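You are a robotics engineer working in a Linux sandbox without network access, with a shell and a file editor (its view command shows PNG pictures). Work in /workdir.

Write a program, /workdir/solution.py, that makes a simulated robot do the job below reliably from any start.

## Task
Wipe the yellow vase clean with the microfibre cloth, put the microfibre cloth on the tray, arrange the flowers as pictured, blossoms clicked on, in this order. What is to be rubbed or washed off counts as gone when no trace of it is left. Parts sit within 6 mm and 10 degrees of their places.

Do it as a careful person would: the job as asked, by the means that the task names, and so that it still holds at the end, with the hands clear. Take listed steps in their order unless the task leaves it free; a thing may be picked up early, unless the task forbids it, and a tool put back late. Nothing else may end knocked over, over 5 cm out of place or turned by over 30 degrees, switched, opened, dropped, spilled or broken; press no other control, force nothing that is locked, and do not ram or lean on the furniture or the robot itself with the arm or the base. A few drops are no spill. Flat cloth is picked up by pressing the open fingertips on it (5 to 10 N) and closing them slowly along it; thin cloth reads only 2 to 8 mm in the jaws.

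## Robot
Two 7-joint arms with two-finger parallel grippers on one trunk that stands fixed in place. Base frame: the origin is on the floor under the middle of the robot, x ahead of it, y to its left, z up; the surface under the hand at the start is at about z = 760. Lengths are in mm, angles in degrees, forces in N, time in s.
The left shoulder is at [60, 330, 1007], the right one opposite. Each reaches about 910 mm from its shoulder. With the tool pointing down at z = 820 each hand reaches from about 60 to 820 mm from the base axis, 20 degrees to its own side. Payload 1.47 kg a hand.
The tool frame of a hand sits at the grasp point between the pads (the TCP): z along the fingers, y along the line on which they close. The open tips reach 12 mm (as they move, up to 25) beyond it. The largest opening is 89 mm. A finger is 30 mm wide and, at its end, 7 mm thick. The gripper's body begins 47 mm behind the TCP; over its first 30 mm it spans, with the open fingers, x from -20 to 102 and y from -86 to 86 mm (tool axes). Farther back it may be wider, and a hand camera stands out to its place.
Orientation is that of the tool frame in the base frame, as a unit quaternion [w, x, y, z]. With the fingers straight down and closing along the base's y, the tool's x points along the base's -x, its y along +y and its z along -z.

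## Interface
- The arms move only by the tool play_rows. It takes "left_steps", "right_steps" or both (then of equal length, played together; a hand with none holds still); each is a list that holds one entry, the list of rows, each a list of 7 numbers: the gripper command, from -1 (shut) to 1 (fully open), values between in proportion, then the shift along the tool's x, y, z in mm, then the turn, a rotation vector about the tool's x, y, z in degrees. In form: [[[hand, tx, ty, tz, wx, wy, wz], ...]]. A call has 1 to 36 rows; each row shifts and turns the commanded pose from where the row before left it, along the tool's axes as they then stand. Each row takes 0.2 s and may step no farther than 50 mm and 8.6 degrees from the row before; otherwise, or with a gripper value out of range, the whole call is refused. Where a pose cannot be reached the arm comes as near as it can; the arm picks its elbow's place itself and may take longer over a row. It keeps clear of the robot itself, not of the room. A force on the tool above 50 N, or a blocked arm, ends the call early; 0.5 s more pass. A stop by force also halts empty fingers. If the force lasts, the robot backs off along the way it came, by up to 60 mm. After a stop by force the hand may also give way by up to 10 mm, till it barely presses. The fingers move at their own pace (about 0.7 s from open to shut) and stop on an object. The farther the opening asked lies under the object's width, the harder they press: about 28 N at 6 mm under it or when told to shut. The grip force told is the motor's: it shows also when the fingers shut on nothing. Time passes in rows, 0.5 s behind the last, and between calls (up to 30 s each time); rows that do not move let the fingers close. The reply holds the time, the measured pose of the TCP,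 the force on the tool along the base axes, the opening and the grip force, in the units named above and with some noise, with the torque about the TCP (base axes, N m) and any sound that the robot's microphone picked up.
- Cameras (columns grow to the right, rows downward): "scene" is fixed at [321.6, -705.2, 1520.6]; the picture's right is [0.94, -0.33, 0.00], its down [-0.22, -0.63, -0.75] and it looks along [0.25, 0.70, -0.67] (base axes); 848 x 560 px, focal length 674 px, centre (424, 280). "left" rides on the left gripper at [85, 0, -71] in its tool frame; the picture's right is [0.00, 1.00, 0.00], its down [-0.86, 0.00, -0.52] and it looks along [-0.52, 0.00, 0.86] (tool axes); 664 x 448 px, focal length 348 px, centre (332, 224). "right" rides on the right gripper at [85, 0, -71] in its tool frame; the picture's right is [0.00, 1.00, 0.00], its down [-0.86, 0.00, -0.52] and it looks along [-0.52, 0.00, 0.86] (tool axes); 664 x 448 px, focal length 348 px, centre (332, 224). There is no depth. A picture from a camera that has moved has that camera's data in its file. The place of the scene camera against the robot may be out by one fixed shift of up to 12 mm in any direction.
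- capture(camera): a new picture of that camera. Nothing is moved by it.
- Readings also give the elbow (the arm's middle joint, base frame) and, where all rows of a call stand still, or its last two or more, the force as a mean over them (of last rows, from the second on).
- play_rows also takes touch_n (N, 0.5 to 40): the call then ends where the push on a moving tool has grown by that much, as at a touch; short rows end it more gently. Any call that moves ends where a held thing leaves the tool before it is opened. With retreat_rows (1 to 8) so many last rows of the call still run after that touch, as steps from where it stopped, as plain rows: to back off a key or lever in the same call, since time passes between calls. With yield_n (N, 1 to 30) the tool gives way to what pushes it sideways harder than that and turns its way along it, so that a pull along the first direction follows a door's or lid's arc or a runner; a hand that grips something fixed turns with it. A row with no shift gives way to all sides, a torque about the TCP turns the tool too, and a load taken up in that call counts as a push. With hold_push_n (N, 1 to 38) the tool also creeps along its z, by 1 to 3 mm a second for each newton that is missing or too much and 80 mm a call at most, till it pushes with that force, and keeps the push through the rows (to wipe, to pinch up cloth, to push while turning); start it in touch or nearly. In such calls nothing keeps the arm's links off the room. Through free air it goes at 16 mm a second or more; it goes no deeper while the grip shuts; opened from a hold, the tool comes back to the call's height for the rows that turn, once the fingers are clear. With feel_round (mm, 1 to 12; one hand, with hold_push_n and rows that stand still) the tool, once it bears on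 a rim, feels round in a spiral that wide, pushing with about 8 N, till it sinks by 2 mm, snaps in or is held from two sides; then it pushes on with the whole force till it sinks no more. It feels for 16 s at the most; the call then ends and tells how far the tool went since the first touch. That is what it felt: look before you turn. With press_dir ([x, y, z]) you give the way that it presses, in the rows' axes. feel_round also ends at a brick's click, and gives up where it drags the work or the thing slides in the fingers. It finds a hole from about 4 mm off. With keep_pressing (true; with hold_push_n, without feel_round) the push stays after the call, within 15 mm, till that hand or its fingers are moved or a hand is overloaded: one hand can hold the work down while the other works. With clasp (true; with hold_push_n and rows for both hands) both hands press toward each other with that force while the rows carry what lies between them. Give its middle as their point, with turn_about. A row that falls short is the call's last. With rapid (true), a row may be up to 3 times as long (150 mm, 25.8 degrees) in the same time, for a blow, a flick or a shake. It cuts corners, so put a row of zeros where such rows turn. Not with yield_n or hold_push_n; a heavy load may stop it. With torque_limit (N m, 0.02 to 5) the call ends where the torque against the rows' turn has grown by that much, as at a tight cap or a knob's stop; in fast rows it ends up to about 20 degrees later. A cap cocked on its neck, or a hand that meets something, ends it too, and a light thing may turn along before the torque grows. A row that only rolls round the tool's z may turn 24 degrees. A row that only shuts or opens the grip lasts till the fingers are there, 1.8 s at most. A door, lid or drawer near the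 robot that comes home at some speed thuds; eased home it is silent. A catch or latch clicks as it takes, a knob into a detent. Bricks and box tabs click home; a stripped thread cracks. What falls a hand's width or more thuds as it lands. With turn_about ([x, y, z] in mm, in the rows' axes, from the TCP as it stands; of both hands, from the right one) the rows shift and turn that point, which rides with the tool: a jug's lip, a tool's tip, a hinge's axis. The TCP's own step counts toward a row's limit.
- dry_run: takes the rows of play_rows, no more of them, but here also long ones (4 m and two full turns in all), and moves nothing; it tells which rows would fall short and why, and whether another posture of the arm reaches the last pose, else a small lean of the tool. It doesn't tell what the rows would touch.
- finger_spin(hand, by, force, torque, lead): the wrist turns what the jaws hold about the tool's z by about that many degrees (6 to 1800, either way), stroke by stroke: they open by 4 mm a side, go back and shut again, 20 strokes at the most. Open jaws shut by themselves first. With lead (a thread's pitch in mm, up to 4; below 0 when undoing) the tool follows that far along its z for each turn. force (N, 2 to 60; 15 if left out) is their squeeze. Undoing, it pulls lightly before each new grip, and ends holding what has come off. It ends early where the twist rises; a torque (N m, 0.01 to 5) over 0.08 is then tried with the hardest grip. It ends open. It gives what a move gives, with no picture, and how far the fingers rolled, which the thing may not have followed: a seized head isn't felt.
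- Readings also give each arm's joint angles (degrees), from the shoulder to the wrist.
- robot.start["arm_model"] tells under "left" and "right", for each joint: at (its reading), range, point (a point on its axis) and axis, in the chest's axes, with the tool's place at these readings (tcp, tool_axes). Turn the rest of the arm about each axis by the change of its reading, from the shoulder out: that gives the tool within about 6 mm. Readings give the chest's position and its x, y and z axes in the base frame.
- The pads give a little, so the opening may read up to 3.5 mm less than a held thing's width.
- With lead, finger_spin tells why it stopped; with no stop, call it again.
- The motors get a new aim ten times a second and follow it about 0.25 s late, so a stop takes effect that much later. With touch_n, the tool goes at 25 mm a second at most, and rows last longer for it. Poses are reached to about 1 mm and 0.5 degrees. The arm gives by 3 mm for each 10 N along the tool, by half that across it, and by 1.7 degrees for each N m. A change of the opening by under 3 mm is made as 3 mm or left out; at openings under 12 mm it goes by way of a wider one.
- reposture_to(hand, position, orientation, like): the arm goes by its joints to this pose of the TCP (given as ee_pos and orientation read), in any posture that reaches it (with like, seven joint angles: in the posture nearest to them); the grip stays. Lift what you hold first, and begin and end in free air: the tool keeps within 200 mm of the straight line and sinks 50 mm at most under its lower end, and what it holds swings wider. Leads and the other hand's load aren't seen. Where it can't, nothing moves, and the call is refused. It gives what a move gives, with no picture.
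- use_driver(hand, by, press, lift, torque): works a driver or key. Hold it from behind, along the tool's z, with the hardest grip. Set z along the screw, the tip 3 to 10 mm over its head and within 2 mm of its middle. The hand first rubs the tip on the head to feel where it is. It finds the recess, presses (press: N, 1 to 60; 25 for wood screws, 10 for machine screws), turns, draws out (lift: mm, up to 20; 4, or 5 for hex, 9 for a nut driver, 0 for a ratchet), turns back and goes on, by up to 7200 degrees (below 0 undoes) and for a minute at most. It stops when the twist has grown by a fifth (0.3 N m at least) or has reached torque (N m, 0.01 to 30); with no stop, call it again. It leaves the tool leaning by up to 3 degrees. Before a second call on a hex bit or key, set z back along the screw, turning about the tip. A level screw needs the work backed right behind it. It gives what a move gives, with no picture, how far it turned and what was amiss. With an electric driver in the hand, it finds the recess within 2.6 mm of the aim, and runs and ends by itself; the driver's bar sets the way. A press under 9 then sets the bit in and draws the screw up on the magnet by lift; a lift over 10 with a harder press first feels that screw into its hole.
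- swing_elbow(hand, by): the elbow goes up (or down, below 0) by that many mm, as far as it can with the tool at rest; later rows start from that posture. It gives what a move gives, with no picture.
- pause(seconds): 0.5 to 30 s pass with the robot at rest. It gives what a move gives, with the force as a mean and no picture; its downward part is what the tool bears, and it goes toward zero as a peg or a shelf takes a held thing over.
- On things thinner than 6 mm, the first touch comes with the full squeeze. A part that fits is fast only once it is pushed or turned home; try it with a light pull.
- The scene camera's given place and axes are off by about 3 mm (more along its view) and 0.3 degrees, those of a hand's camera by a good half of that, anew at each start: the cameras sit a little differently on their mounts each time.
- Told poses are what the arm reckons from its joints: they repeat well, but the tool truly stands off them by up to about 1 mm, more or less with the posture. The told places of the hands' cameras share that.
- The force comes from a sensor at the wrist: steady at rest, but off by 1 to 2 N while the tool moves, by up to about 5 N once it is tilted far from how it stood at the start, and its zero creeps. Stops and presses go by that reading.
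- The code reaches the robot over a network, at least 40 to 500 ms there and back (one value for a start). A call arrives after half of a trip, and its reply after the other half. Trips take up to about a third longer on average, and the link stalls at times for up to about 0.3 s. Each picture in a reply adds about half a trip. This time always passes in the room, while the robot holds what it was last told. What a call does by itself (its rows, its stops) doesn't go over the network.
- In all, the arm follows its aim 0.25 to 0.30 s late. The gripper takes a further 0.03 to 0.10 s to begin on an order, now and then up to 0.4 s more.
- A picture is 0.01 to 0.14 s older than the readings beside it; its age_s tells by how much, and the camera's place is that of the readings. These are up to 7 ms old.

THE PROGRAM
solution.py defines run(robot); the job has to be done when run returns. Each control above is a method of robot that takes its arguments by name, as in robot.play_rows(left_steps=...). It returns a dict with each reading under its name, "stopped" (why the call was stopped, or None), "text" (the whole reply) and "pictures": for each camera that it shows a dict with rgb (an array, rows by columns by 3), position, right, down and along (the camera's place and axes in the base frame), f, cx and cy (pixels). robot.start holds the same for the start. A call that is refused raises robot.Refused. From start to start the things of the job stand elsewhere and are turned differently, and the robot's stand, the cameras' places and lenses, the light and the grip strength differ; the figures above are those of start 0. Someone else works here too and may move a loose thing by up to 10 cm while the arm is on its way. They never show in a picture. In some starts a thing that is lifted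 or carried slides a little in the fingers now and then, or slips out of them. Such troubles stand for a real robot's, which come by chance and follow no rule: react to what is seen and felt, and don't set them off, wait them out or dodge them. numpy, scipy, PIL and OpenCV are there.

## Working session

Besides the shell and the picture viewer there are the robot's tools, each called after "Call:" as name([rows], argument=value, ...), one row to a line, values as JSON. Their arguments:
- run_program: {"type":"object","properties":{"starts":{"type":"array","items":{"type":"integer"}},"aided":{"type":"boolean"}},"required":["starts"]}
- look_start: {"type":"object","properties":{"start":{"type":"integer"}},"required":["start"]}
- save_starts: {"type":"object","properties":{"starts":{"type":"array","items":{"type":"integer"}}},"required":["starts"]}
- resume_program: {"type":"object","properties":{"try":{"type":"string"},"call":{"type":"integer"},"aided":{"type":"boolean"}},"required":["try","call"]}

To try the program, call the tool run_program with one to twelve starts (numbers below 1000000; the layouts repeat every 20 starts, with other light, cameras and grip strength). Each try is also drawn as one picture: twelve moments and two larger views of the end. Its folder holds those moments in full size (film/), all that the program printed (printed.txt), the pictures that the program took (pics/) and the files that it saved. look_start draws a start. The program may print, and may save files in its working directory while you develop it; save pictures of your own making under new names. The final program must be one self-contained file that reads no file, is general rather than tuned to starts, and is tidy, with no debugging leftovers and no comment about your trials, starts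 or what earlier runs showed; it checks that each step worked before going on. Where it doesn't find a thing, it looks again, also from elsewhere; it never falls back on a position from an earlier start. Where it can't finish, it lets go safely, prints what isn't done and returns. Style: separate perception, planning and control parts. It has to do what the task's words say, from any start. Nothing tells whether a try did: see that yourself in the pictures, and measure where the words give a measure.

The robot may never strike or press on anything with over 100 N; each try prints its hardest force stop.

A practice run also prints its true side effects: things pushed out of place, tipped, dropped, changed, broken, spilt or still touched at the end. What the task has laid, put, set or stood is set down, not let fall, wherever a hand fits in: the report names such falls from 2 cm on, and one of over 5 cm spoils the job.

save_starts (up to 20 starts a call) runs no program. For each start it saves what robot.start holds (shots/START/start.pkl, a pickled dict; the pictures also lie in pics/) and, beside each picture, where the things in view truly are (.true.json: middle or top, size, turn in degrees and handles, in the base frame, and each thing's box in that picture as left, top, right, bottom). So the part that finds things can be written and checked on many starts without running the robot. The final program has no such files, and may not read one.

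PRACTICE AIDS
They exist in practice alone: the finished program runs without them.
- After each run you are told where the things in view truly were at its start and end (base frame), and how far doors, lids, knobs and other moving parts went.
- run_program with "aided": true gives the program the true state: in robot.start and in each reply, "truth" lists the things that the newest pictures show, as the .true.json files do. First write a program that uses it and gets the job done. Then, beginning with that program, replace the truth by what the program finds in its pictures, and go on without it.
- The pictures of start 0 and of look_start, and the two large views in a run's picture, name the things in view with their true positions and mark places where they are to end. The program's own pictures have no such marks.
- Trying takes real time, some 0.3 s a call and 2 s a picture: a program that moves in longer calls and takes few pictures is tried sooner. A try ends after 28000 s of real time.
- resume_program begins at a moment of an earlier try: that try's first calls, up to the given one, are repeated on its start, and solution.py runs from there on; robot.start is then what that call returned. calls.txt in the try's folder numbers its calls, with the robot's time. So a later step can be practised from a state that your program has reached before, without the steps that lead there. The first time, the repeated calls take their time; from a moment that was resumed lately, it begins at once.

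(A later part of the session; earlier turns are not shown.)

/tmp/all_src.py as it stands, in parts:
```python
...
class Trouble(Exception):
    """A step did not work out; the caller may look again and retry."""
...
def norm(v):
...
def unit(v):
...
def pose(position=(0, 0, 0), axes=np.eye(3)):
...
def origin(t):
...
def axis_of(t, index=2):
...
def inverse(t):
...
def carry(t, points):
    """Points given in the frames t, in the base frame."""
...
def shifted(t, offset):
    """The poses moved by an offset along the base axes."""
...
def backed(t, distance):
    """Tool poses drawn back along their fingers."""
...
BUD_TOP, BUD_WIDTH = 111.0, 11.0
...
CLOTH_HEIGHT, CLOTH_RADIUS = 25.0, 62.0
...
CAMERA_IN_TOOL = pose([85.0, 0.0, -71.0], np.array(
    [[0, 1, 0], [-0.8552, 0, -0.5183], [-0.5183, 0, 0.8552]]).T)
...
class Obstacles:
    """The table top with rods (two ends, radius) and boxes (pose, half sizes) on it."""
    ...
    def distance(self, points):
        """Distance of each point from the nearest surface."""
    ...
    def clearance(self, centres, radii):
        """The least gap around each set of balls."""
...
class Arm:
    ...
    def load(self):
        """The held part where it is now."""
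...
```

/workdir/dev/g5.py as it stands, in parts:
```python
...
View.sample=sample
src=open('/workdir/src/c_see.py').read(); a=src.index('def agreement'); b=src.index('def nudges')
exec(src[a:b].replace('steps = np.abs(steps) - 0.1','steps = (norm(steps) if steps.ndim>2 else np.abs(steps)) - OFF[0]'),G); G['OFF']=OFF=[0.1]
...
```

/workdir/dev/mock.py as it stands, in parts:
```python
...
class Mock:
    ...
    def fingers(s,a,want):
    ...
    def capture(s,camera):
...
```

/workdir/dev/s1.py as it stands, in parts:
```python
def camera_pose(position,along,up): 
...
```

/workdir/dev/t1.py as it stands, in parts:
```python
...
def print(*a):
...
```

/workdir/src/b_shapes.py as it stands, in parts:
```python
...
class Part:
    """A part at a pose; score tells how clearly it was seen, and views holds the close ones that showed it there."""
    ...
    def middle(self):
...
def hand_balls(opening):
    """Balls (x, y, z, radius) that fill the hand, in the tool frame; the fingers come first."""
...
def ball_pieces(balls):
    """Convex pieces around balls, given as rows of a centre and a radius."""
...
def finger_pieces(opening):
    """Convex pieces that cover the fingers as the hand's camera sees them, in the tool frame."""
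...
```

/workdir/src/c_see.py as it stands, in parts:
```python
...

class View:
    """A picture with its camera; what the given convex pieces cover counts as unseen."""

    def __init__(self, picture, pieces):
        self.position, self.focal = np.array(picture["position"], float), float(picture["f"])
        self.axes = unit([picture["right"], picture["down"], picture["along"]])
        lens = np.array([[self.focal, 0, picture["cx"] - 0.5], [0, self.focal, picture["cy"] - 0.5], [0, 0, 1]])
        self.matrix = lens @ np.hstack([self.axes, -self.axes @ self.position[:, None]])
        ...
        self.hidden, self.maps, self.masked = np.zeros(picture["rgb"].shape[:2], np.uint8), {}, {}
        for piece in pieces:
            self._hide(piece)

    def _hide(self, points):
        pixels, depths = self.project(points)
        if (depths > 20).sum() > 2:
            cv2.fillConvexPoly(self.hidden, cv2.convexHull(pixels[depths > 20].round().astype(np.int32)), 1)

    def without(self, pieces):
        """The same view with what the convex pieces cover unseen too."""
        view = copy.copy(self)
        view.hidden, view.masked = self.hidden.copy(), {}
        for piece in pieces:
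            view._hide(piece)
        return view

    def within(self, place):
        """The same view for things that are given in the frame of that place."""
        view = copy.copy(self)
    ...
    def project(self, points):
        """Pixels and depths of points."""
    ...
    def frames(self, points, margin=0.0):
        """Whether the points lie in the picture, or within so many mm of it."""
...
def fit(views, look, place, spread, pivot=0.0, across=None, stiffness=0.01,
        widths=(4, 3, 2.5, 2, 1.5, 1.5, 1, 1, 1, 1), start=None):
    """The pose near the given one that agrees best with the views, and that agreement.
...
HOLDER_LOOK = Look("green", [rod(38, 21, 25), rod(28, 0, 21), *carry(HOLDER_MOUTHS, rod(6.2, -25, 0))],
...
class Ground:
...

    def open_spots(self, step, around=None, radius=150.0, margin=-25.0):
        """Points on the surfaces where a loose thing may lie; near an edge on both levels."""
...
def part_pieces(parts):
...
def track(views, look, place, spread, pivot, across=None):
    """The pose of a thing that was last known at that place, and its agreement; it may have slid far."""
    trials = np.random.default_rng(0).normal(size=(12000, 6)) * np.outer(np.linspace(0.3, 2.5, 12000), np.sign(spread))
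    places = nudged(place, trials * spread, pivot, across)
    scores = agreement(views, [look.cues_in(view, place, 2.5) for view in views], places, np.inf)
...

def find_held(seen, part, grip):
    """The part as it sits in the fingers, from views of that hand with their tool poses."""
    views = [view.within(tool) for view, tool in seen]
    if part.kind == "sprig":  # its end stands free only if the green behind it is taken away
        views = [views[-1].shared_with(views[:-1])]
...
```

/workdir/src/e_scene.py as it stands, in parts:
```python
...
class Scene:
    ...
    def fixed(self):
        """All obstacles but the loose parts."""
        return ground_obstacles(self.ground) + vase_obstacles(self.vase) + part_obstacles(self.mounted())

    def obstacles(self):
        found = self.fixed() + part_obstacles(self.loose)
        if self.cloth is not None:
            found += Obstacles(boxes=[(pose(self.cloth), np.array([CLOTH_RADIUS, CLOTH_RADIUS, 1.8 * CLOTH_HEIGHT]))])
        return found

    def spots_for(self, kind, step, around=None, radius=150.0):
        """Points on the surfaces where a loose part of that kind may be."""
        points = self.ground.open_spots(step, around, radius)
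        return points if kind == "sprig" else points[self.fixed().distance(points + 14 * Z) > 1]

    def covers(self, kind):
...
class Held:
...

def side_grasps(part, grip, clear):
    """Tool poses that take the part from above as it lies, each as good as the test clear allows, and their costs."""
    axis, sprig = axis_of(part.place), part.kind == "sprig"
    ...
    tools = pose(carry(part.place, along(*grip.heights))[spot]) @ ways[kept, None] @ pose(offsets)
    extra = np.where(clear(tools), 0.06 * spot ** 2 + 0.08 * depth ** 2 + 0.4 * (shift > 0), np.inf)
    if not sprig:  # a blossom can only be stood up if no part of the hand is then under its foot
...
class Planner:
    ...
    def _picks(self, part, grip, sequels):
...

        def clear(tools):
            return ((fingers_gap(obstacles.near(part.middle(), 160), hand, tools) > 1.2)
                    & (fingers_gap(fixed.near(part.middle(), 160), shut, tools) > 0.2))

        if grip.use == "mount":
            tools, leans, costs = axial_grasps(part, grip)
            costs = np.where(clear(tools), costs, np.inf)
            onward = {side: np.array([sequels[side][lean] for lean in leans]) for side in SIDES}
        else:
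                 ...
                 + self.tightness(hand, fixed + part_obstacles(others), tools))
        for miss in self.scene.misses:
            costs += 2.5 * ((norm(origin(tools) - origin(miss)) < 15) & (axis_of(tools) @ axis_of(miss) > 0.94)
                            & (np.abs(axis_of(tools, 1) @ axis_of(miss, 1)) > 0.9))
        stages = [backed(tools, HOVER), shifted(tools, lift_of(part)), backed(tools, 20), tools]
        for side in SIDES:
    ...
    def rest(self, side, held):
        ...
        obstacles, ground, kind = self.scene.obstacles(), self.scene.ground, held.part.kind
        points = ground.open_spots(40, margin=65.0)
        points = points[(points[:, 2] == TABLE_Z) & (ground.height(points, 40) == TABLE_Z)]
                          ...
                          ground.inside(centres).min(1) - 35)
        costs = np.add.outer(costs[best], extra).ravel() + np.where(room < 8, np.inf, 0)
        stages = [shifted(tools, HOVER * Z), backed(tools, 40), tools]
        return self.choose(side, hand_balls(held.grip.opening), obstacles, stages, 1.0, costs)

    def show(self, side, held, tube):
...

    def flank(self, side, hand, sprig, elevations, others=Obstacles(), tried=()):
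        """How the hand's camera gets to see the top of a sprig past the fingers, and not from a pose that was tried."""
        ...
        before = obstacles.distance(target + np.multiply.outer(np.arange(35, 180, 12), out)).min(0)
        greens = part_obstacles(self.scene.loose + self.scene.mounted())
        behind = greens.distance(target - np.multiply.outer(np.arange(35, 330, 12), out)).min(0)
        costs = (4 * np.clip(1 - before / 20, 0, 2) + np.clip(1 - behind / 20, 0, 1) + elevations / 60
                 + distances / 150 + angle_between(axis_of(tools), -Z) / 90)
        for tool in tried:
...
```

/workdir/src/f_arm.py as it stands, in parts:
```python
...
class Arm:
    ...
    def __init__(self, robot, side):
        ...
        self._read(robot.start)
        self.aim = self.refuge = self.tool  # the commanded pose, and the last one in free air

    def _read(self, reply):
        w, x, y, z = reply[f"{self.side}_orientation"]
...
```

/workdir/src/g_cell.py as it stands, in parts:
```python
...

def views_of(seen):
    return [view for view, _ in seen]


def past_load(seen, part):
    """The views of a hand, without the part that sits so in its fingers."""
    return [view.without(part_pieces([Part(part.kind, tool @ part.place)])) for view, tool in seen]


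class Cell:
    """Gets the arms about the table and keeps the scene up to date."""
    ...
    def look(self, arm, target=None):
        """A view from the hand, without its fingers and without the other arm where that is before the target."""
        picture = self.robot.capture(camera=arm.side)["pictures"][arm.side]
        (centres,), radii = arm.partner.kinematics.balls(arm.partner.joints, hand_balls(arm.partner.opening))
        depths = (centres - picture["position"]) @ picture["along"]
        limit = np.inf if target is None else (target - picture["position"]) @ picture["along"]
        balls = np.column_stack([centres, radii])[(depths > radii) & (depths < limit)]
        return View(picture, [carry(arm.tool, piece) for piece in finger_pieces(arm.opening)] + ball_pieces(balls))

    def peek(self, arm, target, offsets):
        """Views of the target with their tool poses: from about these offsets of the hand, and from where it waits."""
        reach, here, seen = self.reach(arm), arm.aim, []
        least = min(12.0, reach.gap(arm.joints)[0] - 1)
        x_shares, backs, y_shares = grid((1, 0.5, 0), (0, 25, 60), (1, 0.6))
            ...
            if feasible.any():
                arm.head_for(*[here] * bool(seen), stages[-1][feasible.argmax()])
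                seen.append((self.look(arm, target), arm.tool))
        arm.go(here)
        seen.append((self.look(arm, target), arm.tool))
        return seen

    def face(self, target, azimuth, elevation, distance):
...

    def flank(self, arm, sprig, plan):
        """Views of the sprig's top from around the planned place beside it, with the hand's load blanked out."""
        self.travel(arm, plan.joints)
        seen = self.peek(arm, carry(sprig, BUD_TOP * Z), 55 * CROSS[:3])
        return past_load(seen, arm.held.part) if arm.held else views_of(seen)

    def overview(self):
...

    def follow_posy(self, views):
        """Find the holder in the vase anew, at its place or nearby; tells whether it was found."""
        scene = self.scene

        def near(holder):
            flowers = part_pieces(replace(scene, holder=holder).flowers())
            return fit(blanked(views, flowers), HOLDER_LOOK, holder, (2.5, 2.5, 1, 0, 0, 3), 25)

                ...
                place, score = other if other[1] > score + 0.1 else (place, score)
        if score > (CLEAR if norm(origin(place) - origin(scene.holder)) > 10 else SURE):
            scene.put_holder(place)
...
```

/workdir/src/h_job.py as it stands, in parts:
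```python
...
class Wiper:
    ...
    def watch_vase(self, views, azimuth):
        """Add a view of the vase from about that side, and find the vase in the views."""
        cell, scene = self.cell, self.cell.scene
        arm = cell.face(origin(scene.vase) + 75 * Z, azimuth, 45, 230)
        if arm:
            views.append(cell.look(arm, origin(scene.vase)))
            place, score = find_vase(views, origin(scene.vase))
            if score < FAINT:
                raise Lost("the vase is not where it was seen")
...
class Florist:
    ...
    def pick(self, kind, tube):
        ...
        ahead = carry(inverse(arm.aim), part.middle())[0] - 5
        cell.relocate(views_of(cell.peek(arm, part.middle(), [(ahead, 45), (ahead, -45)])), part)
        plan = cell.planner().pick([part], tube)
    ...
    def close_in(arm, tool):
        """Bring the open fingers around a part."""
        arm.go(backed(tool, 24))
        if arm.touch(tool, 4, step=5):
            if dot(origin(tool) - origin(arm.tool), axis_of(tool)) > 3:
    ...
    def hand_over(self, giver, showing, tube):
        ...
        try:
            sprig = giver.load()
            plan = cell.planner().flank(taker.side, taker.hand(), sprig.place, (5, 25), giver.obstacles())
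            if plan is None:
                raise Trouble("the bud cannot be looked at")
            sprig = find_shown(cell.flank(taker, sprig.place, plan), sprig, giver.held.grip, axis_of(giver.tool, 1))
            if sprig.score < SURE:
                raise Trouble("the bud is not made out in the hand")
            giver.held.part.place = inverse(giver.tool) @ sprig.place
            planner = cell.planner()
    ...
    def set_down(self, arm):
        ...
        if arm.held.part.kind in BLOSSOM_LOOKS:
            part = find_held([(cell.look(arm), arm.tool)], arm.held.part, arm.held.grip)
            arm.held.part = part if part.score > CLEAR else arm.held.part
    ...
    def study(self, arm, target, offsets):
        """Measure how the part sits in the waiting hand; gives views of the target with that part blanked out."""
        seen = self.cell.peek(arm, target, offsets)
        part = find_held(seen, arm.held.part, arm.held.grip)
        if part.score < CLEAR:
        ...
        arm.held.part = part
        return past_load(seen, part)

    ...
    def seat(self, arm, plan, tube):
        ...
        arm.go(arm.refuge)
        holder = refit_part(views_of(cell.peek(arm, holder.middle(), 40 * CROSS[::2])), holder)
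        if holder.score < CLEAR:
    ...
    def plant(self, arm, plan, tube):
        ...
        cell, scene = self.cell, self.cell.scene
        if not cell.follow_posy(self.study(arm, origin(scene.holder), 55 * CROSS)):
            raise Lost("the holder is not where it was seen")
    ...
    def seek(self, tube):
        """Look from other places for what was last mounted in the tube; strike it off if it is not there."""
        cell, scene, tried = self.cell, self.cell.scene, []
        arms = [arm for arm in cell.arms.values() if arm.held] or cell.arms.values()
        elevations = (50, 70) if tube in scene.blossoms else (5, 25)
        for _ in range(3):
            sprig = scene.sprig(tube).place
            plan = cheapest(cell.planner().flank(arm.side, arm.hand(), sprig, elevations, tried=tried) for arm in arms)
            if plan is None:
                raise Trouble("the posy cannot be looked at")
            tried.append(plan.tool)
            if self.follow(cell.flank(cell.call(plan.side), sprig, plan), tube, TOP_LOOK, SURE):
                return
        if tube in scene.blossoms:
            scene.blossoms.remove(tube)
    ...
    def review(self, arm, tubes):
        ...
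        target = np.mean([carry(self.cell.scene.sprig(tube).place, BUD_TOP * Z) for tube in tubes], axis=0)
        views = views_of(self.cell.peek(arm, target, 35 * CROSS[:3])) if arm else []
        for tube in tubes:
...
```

```bash
cd /workdir; cat dev/mock.py; cat dev/dbg.py; cat dev/fv.py; ls runs | tail -30
```

```text
"""kinematic mock: python mock.py LAYOUT [v]"""
import sys,os,pickle,glob,time,traceback
import numpy as np
N=int(sys.argv[1]); VERB=len(sys.argv)>2
G={}
exec(compile(''.join(open(f).read() for f in sorted(glob.glob('/workdir/src/[a-h]_*.py'))),'/tmp/all_src.py','exec'),G); globals().update({k:v for k,v in G.items() if not k.startswith('__')})
open('/tmp/all_src.py','w').write(''.join(open(f).read() for f in sorted(glob.glob('/workdir/src/[a-h]_*.py'))))
np.set_printoptions(suppress=True,precision=1)
D=pickle.load(open(f'/workdir/v/scene{N}.pkl','rb'))
class W: pass
W.ground=Ground(**D['ground']); W.vase=D['vase'].copy(); W.cloth=D['cloth'].copy(); W.mark=D['mark']%360; W.dirty=True
W.parts=[Part(k,p.copy()) for k,p in D['parts']]; W.mounted=[]; [W.ground.settle(p) for p in W.parts]; W.pics=0; W.calls=0
for k,n in (('sprig',5),('pink',4),('white',1)):
    while sum(p.kind==k for p in W.parts)>n: W.parts.remove([p for p in W.parts if p.kind==k][-1])
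    if sum(p.kind==k for p in W.parts)<n:
        print('adding',k)
        W.parts.append(Part(k,frame((360,-267,770.5),heading(14,21),Z)@pose(-14*Z)) if k=='white' else Part(k,frame((330,-120,762.5),heading(-20,9))))
def say(*a): print('%6.1f'%R.t,*[np.round(x,1) if isinstance(x,(np.ndarray,float)) else x for x in a],flush=True)
class Mock:
    class Refused(Exception): pass
    def __init__(s,n):
        s.start=pickle.load(open(f'/workdir/shots/{n%20}/start.pkl','rb')); s.t=0
        s.K={a:Kinematics(s.start,a) for a in SIDES}; s.q={a:np.array(s.start[a+'_joint angles']) for a in s.K}; s.w={a:88.8 for a in s.K}
        s.aim={a:s.tool(a) for a in s.K}; s.held={a:None for a in s.K}; s.heard=''; s.worst={}
    def tool(s,a): return s.K[a].forward(s.q[a])[0][0]
    def rep(s,stopped=None):
        o={'time_s':s.t,'stopped':stopped,'text':'','heard':s.heard}; s.heard=''; W.calls+=1
        for a in s.K:
            T=s.tool(a); x,y,z,w=Rotation.from_matrix(T[:3,:3]).as_quat()
            o.update({a+'_ee_pos':origin(T).round(1).tolist(),a+'_orientation':[w,x,y,z],a+'_joint angles':s.q[a].tolist(),a+'_wrist_force':[0,0,0],a+'_grip_width':s.w[a]})
        if stopped: s.aim={a:s.tool(a) for a in s.K}
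        return o
    def follow(s,a):
        h=s.held[a]; T=s.tool(a)
        if h and h[0]=='vase':
            W.mark=h[2]+wrap(azimuth_of(axis_of(T,1))-h[1])
        elif h and h[0]!='cloth': h[0].place=T@h[1]
    def monitor(s,a,what):
        b=SIDES[1-SIDES.index(a)]; c,r=s.K[a].balls(s.q[a],hand_balls(s.w[a])); c2,r2=s.K[b].balls(s.q[b],hand_balls(s.w[b]))
        hs=[h[0] for h in s.held.values() if h]
        o=Obstacles([(c_,c_,r_) for c_,r_ in zip(c2[0],r2)]); o.floor=0
        obs={'arm':(o,8),'ground':(ground_obstacles(W.ground),0),'parts':(part_obstacles([p for p in W.parts+W.mounted if p not in hs]),-3.2)}
        if not(s.held[a] and s.held[a][0]=='vase'): obs['vase']=(vase_obstacles(W.vase),0)
        for k,(o,lim) in obs.items():
            g=o.clearance(c,r)[0]
            if g<lim and g<s.worst.get((k,int(s.t/10)),99)-2: s.worst[(k,int(s.t/10))]=g; say('   GAP',what,a,k,float(g),origin(s.tool(a)),'ball',int((o.distance(c)-r).argmin()))
        if s.held[a] and isinstance(s.held[a][0],Part) and what=='swing':
            bl=s.held[a][0].balls(); g=(obs['ground'][0]+obs['parts'][0]+vase_obstacles(W.vase)).clearance(bl[:,:3],bl[:,3])
            if g<0: say('   LOADGAP',a,float(g))
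    def contact(s,a):
        h=s.held[a]; T=s.tool(a); tip=carry(T,finger_reach(s.w[a])*Z)
        if h is None: return W.cloth is not None and norm((tip-W.cloth)[:2])<50 and tip[2]<780
        if h[0]=='cloth': return tip[2]<783 or (norm((tip-origin(W.vase))[:2])<vase_radius(tip[2]-760)+20 and tip[2]<900)
        if h[0]=='vase': return False
        p=h[0]; bl=p.balls()
        if p.kind=='holder' and norm((origin(p.place)-origin(W.vase))[:2])<6: return origin(p.place)[2]<882
        for m in W.mounted:
            if p.kind=='sprig' and m.kind=='holder':
                for mo in m.place@HOLDER_MOUTHS:
                    l=carry(inverse(mo),origin(p.place))
                    if norm(l[:2])<3 and l[2]<-29.5: return True
            if p.kind in('pink','white') and m.kind=='sprig':
                l=carry(inverse(m.place),origin(p.place))
                if norm(l[:2])<2 and l[2]<BUD_TOP+0.5: return True
        return (bl[:,2]-bl[:,3]).min()<760.0
    def fingers(s,a,want):
        T=s.tool(a); h=s.held[a]
        if h:
            if want>s.w[a]+3:
                s.held[a]=None; s.w[a]=want
                if h[0]=='cloth': W.cloth=carry(T,24*Z)*(1,1,0)+760*Z; say('cloth laid',carry(inverse(W.ground.tray),W.cloth))
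                elif h[0]=='vase': say('vase let go, mark',W.mark)
                elif any(g and g[0] is h[0] for g in s.held.values()): say('handed over',origin(T))
                elif origin(h[0].place)[2]>860: W.parts.remove(h[0]); W.mounted.append(h[0]); say('MOUNTED',h[0].kind,a,origin(h[0].place)-origin(W.vase),'lean',float(angle_between(axis_of(T),-axis_of(h[0].place))),'q',s.q[a].round())
                else:
                    p=h[0]; say('set down',p.kind,origin(p.place),'tilt',float(angle_between(axis_of(p.place),Z)))
                    if p.kind=='sprig': p.place=frame(origin(p.place)*(1,1,0)+762.3*Z,heading(azimuth_of(axis_of(p.place)),9.5))
            return
        if want<s.w[a]:
            if want<20 and norm(origin(T)-origin(W.vase)-143*Z)<8: s.held[a]=('vase',azimuth_of(axis_of(T,1)),W.mark); s.w[a]=71.2; say('vase held',a,'lean',float(angle_between(axis_of(T),-Z)),'q',s.q[a].round()); return
            tip=carry(T,24*Z)
            if want<5 and W.cloth is not None and norm((tip-W.cloth)[:2])<50 and tip[2]<790: s.held[a]=('cloth',); W.cloth=None; s.w[a]=12; say('cloth held',a,'lean',float(angle_between(axis_of(T),-Z))); return
            if want<5:
                best=min(((norm(carry(p.place,hh*Z)-carry(T,17*Z)),i,w,n) for i,p in enumerate(W.parts) for hh,w,n in {'holder':[(50,13.2,'tube')],'sprig':[(107,11.2,'bud'),(26,4.5,'stem'),(18,4.5,'stem'),(10,4.5,'stem'),(33,4.5,'stem'),(116,11.2,'head'),(70,20,'leaves')]}.get(p.kind,[(22,32,'petals'),(17,32,'petals')])),default=(99,))
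                if best[0]<12:
                    p=W.parts[best[1]]; s.held[a]=(p,inverse(T)@p.place); s.w[a]=best[2]
                    say('took',p.kind,best[3],a,origin(T),'tool tilt',float(angle_between(axis_of(T),-Z)),'to axis',float(angle_between(axis_of(T),-axis_of(p.place))),'q',s.q[a].round()); return
        s.w[a]=want
    def play_rows(s,left_steps=None,right_steps=None,touch_n=None,hold_push_n=None,**k):
        a='left' if left_steps else 'right'; rows=(left_steps or right_steps)[0]; s.t+=0.8; assert len(rows)<=36
        for i,r in enumerate(rows):
            assert -1<=r[0]<=1 and np.linalg.norm(r[1:4])<=50 and np.linalg.norm(r[4:])<=8.6,r
            new=s.aim[a]@pose(r[1:4],Rotation.from_rotvec(r[4:],degrees=True).as_matrix()); s.t+=0.2
            for T in blend(s.aim[a],new,int(norm(r[1:4])*2)+1 if touch_n else 2)[1:]:
                q,ok=s.K[a].follow(s.q[a],T[None],8); s.q[a]=q[0]; s.follow(a)
                if not ok[0]: say('   SHORT',a,origin(T),s.q[a].round())
                if touch_n and s.contact(a): return s.rep('touch')
            s.aim[a]=new; s.fingers(a,(r[0]+1)*44.4); s.monitor(a,'rows')
            if s.held[a] and s.held[a][0]=='cloth' and s.contact(a) and origin(new)[2]>820 and abs(wrap(azimuth_of(origin(new)-origin(W.vase))-W.mark))<10: W.dirty=False
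        if hold_push_n and hold_push_n>10: s.heard='snap'
        if VERB: say('     rows',a,len(rows),origin(s.aim[a]))
        return s.rep()
    def reposture_to(s,hand,position,orientation,like):
        s.t+=1+abs(s.q[hand]-like).max()/45
        for q in np.linspace(s.q[hand],like,int(abs(s.q[hand]-like).max()/4)+2): s.q[hand]=q; s.follow(hand); s.monitor(hand,'swing')
        s.aim[hand]=s.tool(hand)
        if VERB: say('     swing',hand,origin(s.aim[hand]))
        return s.rep()
    def pause(s,seconds): s.t+=seconds; return s.rep()
    def capture(s,camera):
        W.pics+=1; s.t+=0.5; C=s.tool(camera)@CAMERA_IN_TOOL
        return {'pictures':{camera:dict(position=origin(C),right=axis_of(C,0),down=axis_of(C,1),along=axis_of(C,2),f=348,cx=332,cy=224,rgb=np.zeros((448,664,3),np.uint8),snap=[(p,p.place.copy()) for p in W.parts+W.mounted])}}
R=Mock(N)
_init,_within=View.__init__,View.within
def init(s,p,pieces): _init(s,p,pieces); s.base=pose(); s.snap=p['snap']
def within(s,place): v=_within(s,place); v.base=place; return v
View.__init__,View.within=init,within
def kind_of(look):
    if look is BUD_LOOK or look is STEM_LOOK or look is TOP_LOOK: return 'sprig'
    if look.colour in('pink','white'): return look.colour
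    for d in (PART_LOOKS,HELD_LOOKS):
        for k,v in d.items():
            if v is look: return k
def fit_(views,look,place,spread,pivot=0.0,*a,**k):
    views=[v for v in views if v.frames(carry(place,pivot*Z),look.reach)]
    if look is STAND_LOOK: return place,0.0
    if not views: say('   no view of',kind_of(look)); return place,0.0
    if look is VASE_LOOK: return W.vase,0.5
    v=views[-1]; c=[inverse(v.base)@T for p,T in v.snap if p.kind==kind_of(look)]
    T=min(c,key=lambda T:norm(carry(T,60*Z*(kind_of(look)=='sprig'))-carry(place,60*Z*(kind_of(look)=='sprig'))))
    pt=carry(T,(111 if look is BUD_LOOK or look is TOP_LOOK else PART_MIDDLES[kind_of(look)])*Z)
    if not any(v.frames(pt,0) for v in views): say('   out of view',kind_of(look)); return place,0.0
    return (T,0.65) if norm(origin(T)-origin(place))<15 else (place,0.05)
def find_parts_(views,kind,points,count):
    c=[Part(kind,p.place.copy(),0.55) for p in (W.parts if points[:,2].min()<800 else W.mounted) if p.kind==kind and norm((points-p.middle())[:,:2]).min()<10 and not any(h and h[0] is p for h in R.held.values())]
    c.sort(key=lambda p:norm((points.mean(0)-p.middle())[:2])); return c[:count]
def find_mark_(views,vase,least,within=None):
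    seen=np.array([a for a in np.arange(0,360,1.5) if any(dot(unit(v.position-origin(vase)-80*Z-45*heading(a)),heading(a,20))>0.35 and v.frames(origin(vase)+80*Z+45*heading(a),0) for v in views)])
    vis=len(seen) and np.abs(wrap(seen-W.mark)).min()<3
    return (Mark(W.mark,80,14,15) if W.dirty and vis else None),seen
G.update(fit=fit_,match=lambda *a:0.5,find_parts=find_parts_,find_vase=lambda v,a=None:(W.vase,0.5),find_cloth=lambda v:(W.cloth,1.0),find_mark=find_mark_)
Ground.find=classmethod(lambda c,v,k=None:W.ground); G["track"]=fit_
TIMES={}
for cls,names in ((Planner,'pick put rest show flank view cloth wipe rim'),(Reach,'path')):
    for n in names.split():
        def mk(f,n):
            def g(*a,**k):
                t=time.process_time()
                try: return f(*a,**k)
                finally: e=TIMES.setdefault(n,[0,0,0]); d=time.process_time()-t; e[0]+=1; e[1]+=d; e[2]=max(e[2],d)
            return g
        setattr(cls,n,mk(getattr(cls,n),n))
_path=Reach.path
def path_(s,a,b,m,sh=None):
    r=_path(s,a,b,m,sh)
    if r is not None: return r
    if m>10: say('   TIGHT PATH'); return None
    else:
        T=s.kinematics.forward(np.array([a,b]))[0]; c,r=s.kinematics.balls(np.array([a,b]),s.hand)
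        say('NOPATH',a.round(),b.round(),origin(T).round().tolist(),axis_of(T).round(2).tolist(),s.gap(np.array([a,b])),(s.obstacles.distance(c)-r).argmin(1)); pickle.dump((vars(s.kinematics),s.hand,vars(s.obstacles),a,b),open(f'/tmp/nopath{N}.pkl','wb')); sys.exit()
Reach.path=path_
class Halt(BaseException): pass
for n in('rest','show'):
    def mk(f,n):
        def g(s,*a):
            r=f(s,*a)
            if r is None:
                say('   NONE',n,a[0],a[1].grip.name)
                if os.environ.get('X'): W.last=(s,a); raise Halt
            return r
        return g
    setattr(Planner,n,mk(getattr(Planner,n),n))
t0=time.time()
try: G['run'](R)
except Halt: pass
except Exception: traceback.print_exc()
say('END layout',N,'mounted',len(W.mounted),'dirty',W.dirty,'calls',W.calls,'pics',W.pics,'cpu',time.time()-t0,{k:(v[0],round(v[1],1),round(v[2],1)) for k,v in TIMES.items()})
if os.environ.get('X'): exec(open(os.environ['X']).read())
import pickle,time,builtins
LOGF=open('log.txt','a'); T0=time.time(); NOW=[0.0]; NSHOT=[0]
def log(*a):
    builtins.print('%6.1f %5.0f'%(NOW[0],time.time()-T0),*[np.round(x.astype(float),1).tolist() if isinstance(x,np.ndarray) else (round(float(x),2) if isinstance(x,(float,np.floating)) else x) for x in a],file=LOGF,flush=True)
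class Spy:
    def __init__(s,r): s.r=r; s.start=r.start; s.Refused=r.Refused; s.n=0; s.truth=r.start.get('truth'); s.last={}
    def __getattr__(s,name):
        def call(**kw):
            try: rep=getattr(s.r,name)(**kw)
            except s.Refused as e:
                log('   #REFUSED',name,str(e)); raise
            s.n+=1; NOW[0]=rep.get('time_s',NOW[0])
            if rep.get('truth'): s.truth=rep['truth']
            if name=='capture':
                p=dict(rep['pictures'][kw['camera']]); p['truth']=rep.get('truth'); p['cam']=kw['camera']; p['read']=dict(s.last)
                pickle.dump(p,open('shot%03d.pkl'%NSHOT[0],'wb')); log('   #%d shot'%s.n,NSHOT[0],kw['camera']); NSHOT[0]+=1
            else:
                s.last.update({k:v for k,v in rep.items() if k.startswith(('left','right'))})
                side=kw.get('hand') or ('left' if 'left_steps' in kw else 'right')
                g=lambda k:rep.get(side+'_'+k)
                log('   #%d'%s.n,name[:4],side[0],g('ee_pos'),'F',g('wrist_force'),'w',g('grip_width'),'q',[round(x) for x in g('joint angles')],{k:v for k,v in kw.items() if k in('touch_n','hold_push_n')} or '',rep.get('heard') or '',(rep.get('stopped') or '')[:90])
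            return rep
        return call
def things(robot,name): return [t for t in (robot.truth or []) if name in t['name']]
"""fv.py RUN START fitids [half] [zoom] : overlay fits"""
from pv import *
def rundir(r,s): return f'/workdir/runs/{r}_start{s}'
def shot(r,s,i): return pickle.load(open(f'{rundir(r,s)}/shot{i:03d}.pkl','rb'))
def fits(r,s): return pickle.load(open(rundir(r,s)+'/fits.pkl','rb'))
def look_of(n): return G[n] if n.endswith('_LOOK') else (PART_LOOKS if n[0]=='P' else HELD_LOOKS)[n[1:]]
def views_for(r,s,f):
    V=[view_of(shot(r,s,i)).within(b) for i,b in f['shots']]
    if f.get('extra'):
        v=V[0].shared_with([view_of(shot(r,s,i)) for i in f['extra']]); v.sample('green',pose()[None],np.zeros((1,3)))
        v.rgb=np.repeat((v.maps['green']*255).astype(np.uint8)[...,None],3,2)//2+v.rgb//2; return [v]
    return V
def mid_of(f,T): return carry(T,{'TOP_LOOK':100,'BUD_LOOK':108,'VASE_LOOK':80,'Rsprig':45,'STEM_LOOK':45,'Psprig':59,'Pholder':30}.get(f['look'],12)*Z)
if __name__=='__main__':
    r,s=sys.argv[1:3]; F=fits(r,s); h=int(sys.argv[4]) if len(sys.argv)>4 else 80; k=float(sys.argv[5]) if len(sys.argv)>5 else 3; ims=[]
    for spec in sys.argv[3].split(','):
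        f=F[int(spec.rstrip('lr'))]; V=views_for(r,s,f)
        for v in (V[-1:] if 'l' in spec else V):
            ims.append(draw(v,[] if 'r' in spec else [(look_of(f['look']),f['after'])],k,(mid_of(f,f['after']),h)))
    mont(ims,'/workdir/v/m.png',max(1,int(1500//(2*h*k))),1.0)
016_start35
016_start39
017_start100
017_start105
017_start107
017_start111
018_start120
018_start122
018_start125
018_start131
018_start46
018_start57
019_start108
019_start116
019_start118
019_start141
019_start142
019_start143
019_start149
019_start150
019_start152
020_start209
021_start134
021_start136
021_start138
021_start161
021_start162
021_start163
021_start169
021_start172
```

```bash
cd /workdir; cp -r src src_bak5; cat dev/pv.py; python - <<'E'
import pickle,numpy as np
s=pickle.load(open('/workdir/shots/3/start.pkl','rb'))
print(s['left_ee_pos'],s['left_orientation'],{k:v for k,v in s['pictures']['left'].items() if k!='rgb'})
E
```

```text
import sys,time,glob,pickle
G={}
exec(''.join(open(f).read() for f in sorted(glob.glob('/workdir/src/[a-h]_*.py'))),G); globals().update({k:v for k,v in G.items() if not k.startswith('__')})
from ds import *
from mont import mont
def view_of(p,start=None):
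    if p['cam']=='scene': return View(p,[])
    cam=pose(p['position'],np.array([p['right'],p['down'],p['along']]).T); tool=cam@inverse(CAMERA_IN_TOOL)
    w=(p.get('read') or {}).get(p['cam']+'_grip_width',88.8)
    v=View(p,[carry(tool,q) for q in finger_pieces(w)]); v.rgb=p['rgb']; v.tool=tool; return v
def views_of(s): return [view_of(p) for p in shots(s) if p['cam']!='scene']
def draw(v,items,k=1.0,box=None):
    im=v.rgb.copy(); im[v.hidden>0]=im[v.hidden>0]//2+np.uint8((0,0,80))
    o=np.zeros(2)
    if box is not None:
        c=v.project(np.asarray(box[0],float))[0].round().astype(int); h=box[1]; c=np.clip(c,-300,900)
        im=cv2.copyMakeBorder(im,700,700,700,700,0)[c[1]+700-h:c[1]+700+h,c[0]+700-h:c[0]+700+h]; o=c-h
        im=(255*(im/255.)**(1/1.25)).astype(np.uint8)
    im=cv2.resize(im,None,fx=k,fy=k,interpolation=cv2.INTER_CUBIC)
    for look,place,*c in items:
        if place is None: continue
        pts=[np.vstack([sum(v.outline(place,l.pieces,l.covers,1.0))/2 for l in (look,*look.details)])]+[q.inner for q in look.cues]
        for j,P in enumerate(pts):
            uv,d=v.project(carry(place,P))
            for u in ((uv+0.5-o)*k-0.5)[(d>20)&(np.abs(uv).max(1)<3000)]: cv2.circle(im,tuple((u*16).round().astype(int).tolist()),12,c[0] if c else ((255,0,0) if j==0 else (0,255,255)),-1,cv2.LINE_AA,4)
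    return im
def yaw(T): return float(azimuth_of(axis_of(T,0)))
[372.3, 122.1, 1121.6] [0.0, 0.0, 1.0, 0.0] {'position': array([ 286.6,  121.1, 1192.9]), 'right': array([ 2.e-04,  1.e+00, -0.e+00]), 'down': array([ 8.558e-01, -2.000e-04,  5.174e-01]), 'along': array([ 5.174e-01, -1.000e-04, -8.558e-01]), 'f': 347.9, 'cx': 332.0, 'cy': 224.0, 'age_s': 0.103}
```

```bash
cd /workdir; cat > /tmp/ed.py <<'E'
import re
def sub(f,a,b,n=1):
    p='/workdir/'+f; s=open(p).read()
    assert s.count(a)>=1,(f,a)
    assert n==0 or s.count(a)==n,(f,a,s.count(a))
    open(p,'w').write(s.replace(a,b))
E
cat > /tmp/e1.py <<'E'
exec(open('/tmp/ed.py').read())
# --- views carry their tool pose
sub('src/c_see.py','''class View:
    """A picture with its camera; what the given convex pieces cover counts as unseen."""

    def __init__(self, picture, pieces):
        self.position, self.focal = np.array(picture["position"], float), float(picture["f"])
        self.axes = unit([picture["right"], picture["down"], picture["along"]])
''','''def camera_pose(picture):
    return pose(picture["position"], unit([picture["right"], picture["down"], picture["along"]]).T)


class View:
    """A picture with its camera, which has the pose mount in the frame of its hand's tool."""

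    def __init__(self, picture, mount):
        camera = camera_pose(picture)
        self.position, self.axes, self.focal = origin(camera), camera[:3, :3].T, float(picture["f"])
        self.tool = camera @ inverse(mount)
''')
sub('src/c_see.py','''        for piece in pieces:
            self._hide(piece)

    def _hide(self, points):
        pixels, depths = self.project(points)
        if (depths > 20).sum() > 2:
            cv2.fillConvexPoly(self.hidden, cv2.convexHull(pixels[depths > 20].round().astype(np.int32)), 1)

    def without(self, pieces):
        """The same view with what the convex pieces cover unseen too."""
        view = copy.copy(self)
        view.hidden, view.masked = self.hidden.copy(), {}
        for piece in pieces:
            view._hide(piece)
        return view
''','''
    def without(self, pieces):
        """The same view, in which what the convex pieces cover counts as unseen."""
        view = copy.copy(self)
        view.hidden, view.masked = self.hidden.copy(), {}
        for pixels, depths in map(self.project, pieces):
            if (depths > 20).sum() > 2:
                cv2.fillConvexPoly(view.hidden, cv2.convexHull(pixels[depths > 20].round().astype(np.int32)), 1)
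        return view
''')
sub('src/c_see.py','''def find_held(seen, part, grip):
    """The part as it sits in the fingers, from views of that hand with their tool poses."""
    views = [view.within(tool) for view, tool in seen]
''','''def past_load(views, part):
    """The views of a hand, without the part that sits so in its fingers."""
    return [view.without(part_pieces([Part(part.kind, view.tool @ part.place)])) for view in views]


def find_held(views, part, grip):
    """The part as it sits in the fingers, from views of that hand."""
    views = [view.within(view.tool) for view in views]
''')
sub('src/c_see.py','''    """The pose of a thing that was last known at that place, and its agreement; it may have slid far."""
''','''    """The pose of a thing that was last known at that place, and its agreement; it may have slid far."""
    views = [view for view in views if view.frames(carry(place, pivot * Z), look.reach)]
''')
sub('src/g_cell.py','''def views_of(seen):
    return [view for view, _ in seen]


def past_load(seen, part):
    """The views of a hand, without the part that sits so in its fingers."""
    return [view.without(part_pieces([Part(part.kind, tool @ part.place)])) for view, tool in seen]


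''','')
sub('src/f_arm.py','''        self.aim = self.refuge = self.tool  # the commanded pose, and the last one in free air
''','''        self.aim = self.refuge = self.tool  # the commanded pose, and the last one in free air
        self.mount = inverse(self.tool) @ camera_pose(robot.start["pictures"][side])
''')
sub('src/g_cell.py','''        picture = self.robot.capture(camera=arm.side)["pictures"][arm.side]
        (centres,), radii = arm.partner.kinematics.balls(arm.partner.joints, hand_balls(arm.partner.opening))
        depths = (centres - picture["position"]) @ picture["along"]
        limit = np.inf if target is None else (target - picture["position"]) @ picture["along"]
        balls = np.column_stack([centres, radii])[(depths > radii) & (depths < limit)]
        return View(picture, [carry(arm.tool, piece) for piece in finger_pieces(arm.opening)] + ball_pieces(balls))
''','''        view = View(self.robot.capture(camera=arm.side)["pictures"][arm.side], arm.mount)
        (centres,), radii = arm.partner.kinematics.balls(arm.partner.joints, hand_balls(arm.partner.opening))
        depths, limit = view.project(centres)[1], np.inf if target is None else view.project(target)[1]
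        balls = np.column_stack([centres, radii])[(depths > radii) & (depths < limit)]
        return view.without([carry(view.tool, piece) for piece in finger_pieces(arm.opening)] + ball_pieces(balls))
''')
sub('src/g_cell.py','''        """Views of the target with their tool poses: from about these offsets of the hand, and from where it waits."""
        reach, here, seen = self.reach(arm), arm.aim, []
''','''        """Views of the target from about these offsets of the hand, and from where it waits."""
        reach, here, views = self.reach(arm), arm.aim, []
''')
sub('src/g_cell.py','''                arm.head_for(*[here] * bool(seen), stages[-1][feasible.argmax()])
                seen.append((self.look(arm, target), arm.tool))
        arm.go(here)
        seen.append((self.look(arm, target), arm.tool))
        return seen
''','''                arm.head_for(*[here] * bool(views), stages[-1][feasible.argmax()])
                views.append(self.look(arm, target))
        arm.go(here)
        return [*views, self.look(arm, target)]
''')
sub('src/g_cell.py','''    def flank(self, arm, sprig, plan):
        """Views of the sprig's top from around the planned place beside it, with the hand's load blanked out."""
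        self.travel(arm, plan.joints)
        seen = self.peek(arm, carry(sprig, BUD_TOP * Z), 55 * CROSS[:3])
        return past_load(seen, arm.held.part) if arm.held else views_of(seen)
''','''    def flanks(self, arms, sprig, elevations, giver=None):
        """Views of the sprig's top from one of the arms, from one side after the other; giver may be holding it."""
        others, tried = giver.obstacles() if giver else Obstacles(), []
        for _ in range(3):
            plan = cheapest(self.planner().flank(arm.side, arm.hand(), sprig, elevations, others, tried) for arm in arms)
            if plan is None:
                raise Trouble("the sprig's top cannot be looked at")
            tried.append(plan.tool)
            arm = self.arms[plan.side] if giver else self.call(plan.side)
            self.travel(arm, plan.joints)
            views = self.peek(arm, carry(sprig, BUD_TOP * Z), 55 * CROSS[:3])
            yield past_load(views, arm.held.part) if arm.held else views
''')
sub('src/g_cell.py','''    def follow_posy(self, views):
        """Find the holder in the vase anew, at its place or nearby; tells whether it was found."""
''','''    def follow_posy(self, views, least=SURE):
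        """Find the holder in the vase anew; tells whether it was found. A small shift counts from that agreement on."""
''')
sub('src/g_cell.py','return fit(blanked(views, flowers), HOLDER_LOOK, holder, (2.5, 2.5, 1, 0, 0, 3), 25)','return track(blanked(views, flowers), HOLDER_LOOK, holder, (2.5, 2.5, 1, 0, 0, 3), 25)')
sub('src/g_cell.py','> 10 else SURE):','> 10 else least):')
sub('src/h_job.py','cell.relocate(views_of(cell.peek(arm, part.middle(), [(ahead, 45), (ahead, -45)])), part)','cell.relocate(cell.peek(arm, part.middle(), [(ahead, 45), (ahead, -45)]), part)')
sub('src/h_job.py','''        arm.go(backed(tool, 24))
        if arm.touch(tool, 4, step=5):''','''        if arm.touch(tool, 4, step=5):''')
sub('src/h_job.py','''            sprig = giver.load()
            plan = cell.planner().flank(taker.side, taker.hand(), sprig.place, (5, 25), giver.obstacles())
            if plan is None:
                raise Trouble("the bud cannot be looked at")
            sprig = find_shown(cell.flank(taker, sprig.place, plan), sprig, giver.held.grip, axis_of(giver.tool, 1))
            if sprig.score < SURE:
                raise Trouble("the bud is not made out in the hand")
''','''            for views in cell.flanks([taker], giver.load().place, (5, 25), giver):
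                sprig = find_shown(views, giver.load(), giver.held.grip, axis_of(giver.tool, 1))
                if sprig.score > SURE:
                    break
            else:
                raise Trouble("the bud is not made out in the hand")
''')
sub('src/h_job.py','find_held([(cell.look(arm), arm.tool)], ','find_held([cell.look(arm)], ')
sub('src/h_job.py','''        seen = self.cell.peek(arm, target, offsets)
        part = find_held(seen, arm.held.part, arm.held.grip)''','''        views = self.cell.peek(arm, target, offsets)
        part = find_held(views, arm.held.part, arm.held.grip)''')
sub('src/h_job.py','return past_load(seen, part)','return past_load(views, part)')
sub('src/h_job.py','refit_part(views_of(cell.peek(arm, holder.middle(), 40 * CROSS[::2])), holder)','refit_part(cell.peek(arm, holder.middle(), 40 * CROSS[::2]), holder)')
sub('src/h_job.py','cell.follow_posy(self.study(arm, origin(scene.holder), 55 * CROSS)):','cell.follow_posy(self.study(arm, origin(scene.holder), 55 * CROSS), CLEAR):')
sub('src/h_job.py','''        cell, scene, tried = self.cell, self.cell.scene, []
        arms = [arm for arm in cell.arms.values() if arm.held] or cell.arms.values()
        elevations = (50, 70) if tube in scene.blossoms else (5, 25)
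        for _ in range(3):
            sprig = scene.sprig(tube).place
            plan = cheapest(cell.planner().flank(arm.side, arm.hand(), sprig, elevations, tried=tried) for arm in arms)
            if plan is None:
                raise Trouble("the posy cannot be looked at")
            tried.append(plan.tool)
            if self.follow(cell.flank(cell.call(plan.side), sprig, plan), tube, TOP_LOOK, SURE):
                return
''','''        cell, scene = self.cell, self.cell.scene
        arms = [arm for arm in cell.arms.values() if arm.held] or cell.arms.values()
        for views in cell.flanks(arms, scene.sprig(tube).place, (50, 70) if tube in scene.blossoms else (5, 25)):
            if self.follow(views, tube, TOP_LOOK, SURE):
                return
''')
sub('src/h_job.py','views = views_of(self.cell.peek(arm, target, 35 * CROSS[:3])) if arm else []','views = self.cell.peek(arm, target, 35 * CROSS[:3]) if arm else []')
# --- planner
sub('src/e_scene.py','def flank(self, side, hand, sprig, elevations, others=Obstacles(), tried=()):','def flank(self, side, hand, sprig, elevations, others, tried):')
sub('src/e_scene.py','''        greens = part_obstacles(self.scene.loose + self.scene.mounted())
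        behind = greens.distance(target - np.multiply.outer(np.arange(35, 330, 12), out)).min(0)
        costs = (4 * np.clip(1 - before / 20, 0, 2) + np.clip(1 - behind / 20, 0, 1) + elevations / 60
''','''        greens, depths = self.scene.soft() + part_obstacles(self.scene.mounted()), np.arange(35, 700, 14)
        behind = (greens.distance(target - np.multiply.outer(depths, out)) / (15 + depths[:, None] / 5)).min(0)
        costs = (4 * np.clip(1 - before / 20, 0, 2) + 1.5 * np.clip(1 - behind, 0, 2) + elevations / 60
''')
sub('src/e_scene.py','''        """All obstacles but the loose parts."""
        return ground_obstacles(self.ground) + vase_obstacles(self.vase) + part_obstacles(self.mounted())

    def obstacles(self):
        found = self.fixed() + part_obstacles(self.loose)
        if self.cloth is not None:
            found += Obstacles(boxes=[(pose(self.cloth), np.array([CLOTH_RADIUS, CLOTH_RADIUS, 1.8 * CLOTH_HEIGHT]))])
        return found
''','''        """All obstacles but the loose parts and the cloth."""
        return ground_obstacles(self.ground) + vase_obstacles(self.vase) + part_obstacles(self.mounted())

    def soft(self):
        """The loose parts and the cloth as obstacles."""
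        half = (CLOTH_RADIUS, CLOTH_RADIUS, 1.8 * CLOTH_HEIGHT)
        cloth = [] if self.cloth is None else [box(pose(), self.cloth, half)]
        return part_obstacles(self.loose) + Obstacles(boxes=cloth, floor=0.0)

    def obstacles(self):
        return self.fixed() + self.soft()
''')
sub('src/e_scene.py','''        points = self.ground.open_spots(step, around, radius)
        return points if kind == "sprig" else points[self.fixed().distance(points + 14 * Z) > 1]
''','''        if kind == "sprig":  # its leaves may stand out over an edge or a socket
            return self.ground.open_spots(step, around, radius, -25.0)
        points = self.ground.open_spots(step, around, radius, 8.0)
        return points[self.fixed().distance(points + 14 * Z) > 1]
''')
sub('src/c_see.py','def open_spots(self, step, around=None, radius=150.0, margin=-25.0):','def open_spots(self, step, around, radius, margin):')
sub('src/e_scene.py','ground.open_spots(40, margin=65.0)','ground.open_spots(40, None, 0.0, 65.0)')
sub('src/e_scene.py','''def side_grasps(part, grip, clear):
    """Tool poses that take the part from above as it lies, each as good as the test clear allows, and their costs."""''','''def side_grasps(part, grip, risk):
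    """Tool poses that take the part from above as it lies, the best for each direction, and their costs with risk."""''')
sub('src/e_scene.py','extra = np.where(clear(tools), 0.06 * spot ** 2 + 0.08 * depth ** 2 + 0.4 * (shift > 0), np.inf)','extra = risk(tools) + 0.06 * spot ** 2 + 0.08 * depth ** 2 + 0.4 * (shift > 0)')
sub('src/e_scene.py','''        def clear(tools):
            return ((fingers_gap(obstacles.near(part.middle(), 160), hand, tools) > 1.2)
                    & (fingers_gap(fixed.near(part.middle(), 160), shut, tools) > 0.2))

        if grip.use == "mount":
            tools, leans, costs = axial_grasps(part, grip)
            costs = np.where(clear(tools), costs, np.inf)
''','''        def risk(tools):
            """What it costs that the fingers come near things there, or have missed there before."""
            hard = fixed.near(part.middle(), 160)
            clear = ((fingers_gap(obstacles.near(part.middle(), 160), hand, tools) > 1.2)
                     & (fingers_gap(hard, shut, tools) > 0.2))
            posts = fingers_gap(Obstacles(hard.rods, floor=0.0), hand, tools)
            costs = np.where(clear, np.clip(1.5 - posts / 4, 0, None), np.inf)
            for miss in self.scene.misses:
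                alike = (axis_of(tools) @ axis_of(miss) > 0.94) & (np.abs(axis_of(tools, 1) @ axis_of(miss, 1)) > 0.9)
                costs += alike * np.clip(3 - norm(origin(tools) - origin(miss)) / 8, 0, None)
            return costs

        if grip.use == "mount":
            tools, leans, costs = axial_grasps(part, grip)
            costs += risk(tools)
''')
sub('src/e_scene.py','side_grasps(part, grip, clear)','side_grasps(part, grip, risk)')
sub('src/e_scene.py','''        for miss in self.scene.misses:
            costs += 2.5 * ((norm(origin(tools) - origin(miss)) < 15) & (axis_of(tools) @ axis_of(miss) > 0.94)
                            & (np.abs(axis_of(tools, 1) @ axis_of(miss, 1)) > 0.9))
''','')
sub('src/e_scene.py','''        costs = np.add.outer(costs[best], extra).ravel() + np.where(room < 8, np.inf, 0)
        stages = [shifted(tools, HOVER * Z), backed(tools, 40), tools]
        return self.choose(side, hand_balls(held.grip.opening), obstacles, stages, 1.0, costs)
''','''        hand = hand_balls(held.grip.opening)
        lifts = np.clip(1.5 - Obstacles().clearance(carry(tools, hand[:, :3]), hand[:, 3]), 0, 12)  # off the table
        tools = shifted(tools, np.outer(lifts, Z))
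        costs = np.add.outer(costs[best], extra).ravel() + np.where(room < 8, np.inf, lifts / 2)
        return self.choose(side, hand, obstacles, [shifted(tools, HOVER * Z), backed(tools, 40), tools], 1.0, costs)
''')
# dev
sub('dev/pv.py','''    if p['cam']=='scene': return View(p,[])
    cam=pose(p['position'],np.array([p['right'],p['down'],p['along']]).T); tool=cam@inverse(CAMERA_IN_TOOL)
    w=(p.get('read') or {}).get(p['cam']+'_grip_width',88.8)
    v=View(p,[carry(tool,q) for q in finger_pieces(w)]); v.rgb=p['rgb']; v.tool=tool; return v''','''    v=View(p,CAMERA_IN_TOOL if start is None else start); v.rgb=p['rgb']
    if p['cam']=='scene': return v
    w=(p.get('read') or {}).get(p['cam']+'_grip_width',88.8)
    return v.without([carry(v.tool,q) for q in finger_pieces(w)])''')
sub('dev/mock.py',"s.aim={a:s.tool(a) for a in s.K}; s.held={a:None for a in s.K}; s.heard=''; s.worst={}","s.aim={a:s.tool(a) for a in s.K}; s.held={a:None for a in s.K}; s.heard=''; s.worst={}\n        for a in s.K:\n            C=s.tool(a)@CAMERA_IN_TOOL; s.start['pictures'][a].update(position=origin(C),right=axis_of(C,0),down=axis_of(C,1),along=axis_of(C,2))")
E
python /tmp/e1.py && OUT=/tmp/x.py dev/build.sh; grep -n "fit\b" dev/t1.py | head; grep -E "find_held|fit[0-9]+ find_held" runs/021_start169/log.txt | grep white
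```

```text
2581 /tmp/x.py
26:    log('  fit%d'%(len(FITS)-1),who,n,'%d@%d'%(len(views)+len(FITS[-1]['extra']),views[-1].shot),'%.2f'%out[1],'d',origin(out[0])-origin(place),carry(out[0],top*Z)-carry(place,top*Z),vs_truth(kind,views[-1].base@out[0]))
27:_fit,_track=fit,track
28:def fit(views,look,place,*a,**k):
29:    out=_fit(views,look,place,*a,**k); who=sys._getframe(1).f_code.co_name
48:    return 'fit%d'%(len(FITS)-1),show(part)
 635.5  1232   fit40 find_held Hwhite 1@134 0.42 d [1.5, -1.0, 3.4] [0.8, -0.5, 2.7] err [-1.6 -1.3 -0.9] tilt 67/69
 675.1  1320   fit42 find_held Hwhite 5@143 0.28 d [1.8, -1.3, 0.0] [1.6, -1.1, 0.1] err [ 1.2  0.  -0.4] tilt 2/4
 675.1  1324   fit43 find_held Hwhite 1@144 0.31 d [1.9, -1.1, -0.1] [1.0, -0.6, 0.0] err [ 0.8 -0.2 -0.3] tilt 4/4
 713.9  1429   fit45 find_held Hwhite 5@153 0.29 d [2.2, -1.4, -0.3] [1.9, -1.6, -0.2] err [ 1.9 -0.6  1.3] tilt 2/2
 713.9  1434   fit46 find_held Hwhite 1@154 0.31 d [1.8, -1.3, 0.0] [1.4, -1.2, 0.1] err [ 1.3 -0.7  1.1] tilt 3/2
 753.0  1517   fit48 find_held Hwhite 5@163 0.38 d [1.7, -1.4, 0.2] [1.4, -1.4, 0.2] err [ 0.8 -0.8  0.1] tilt 3/3
```

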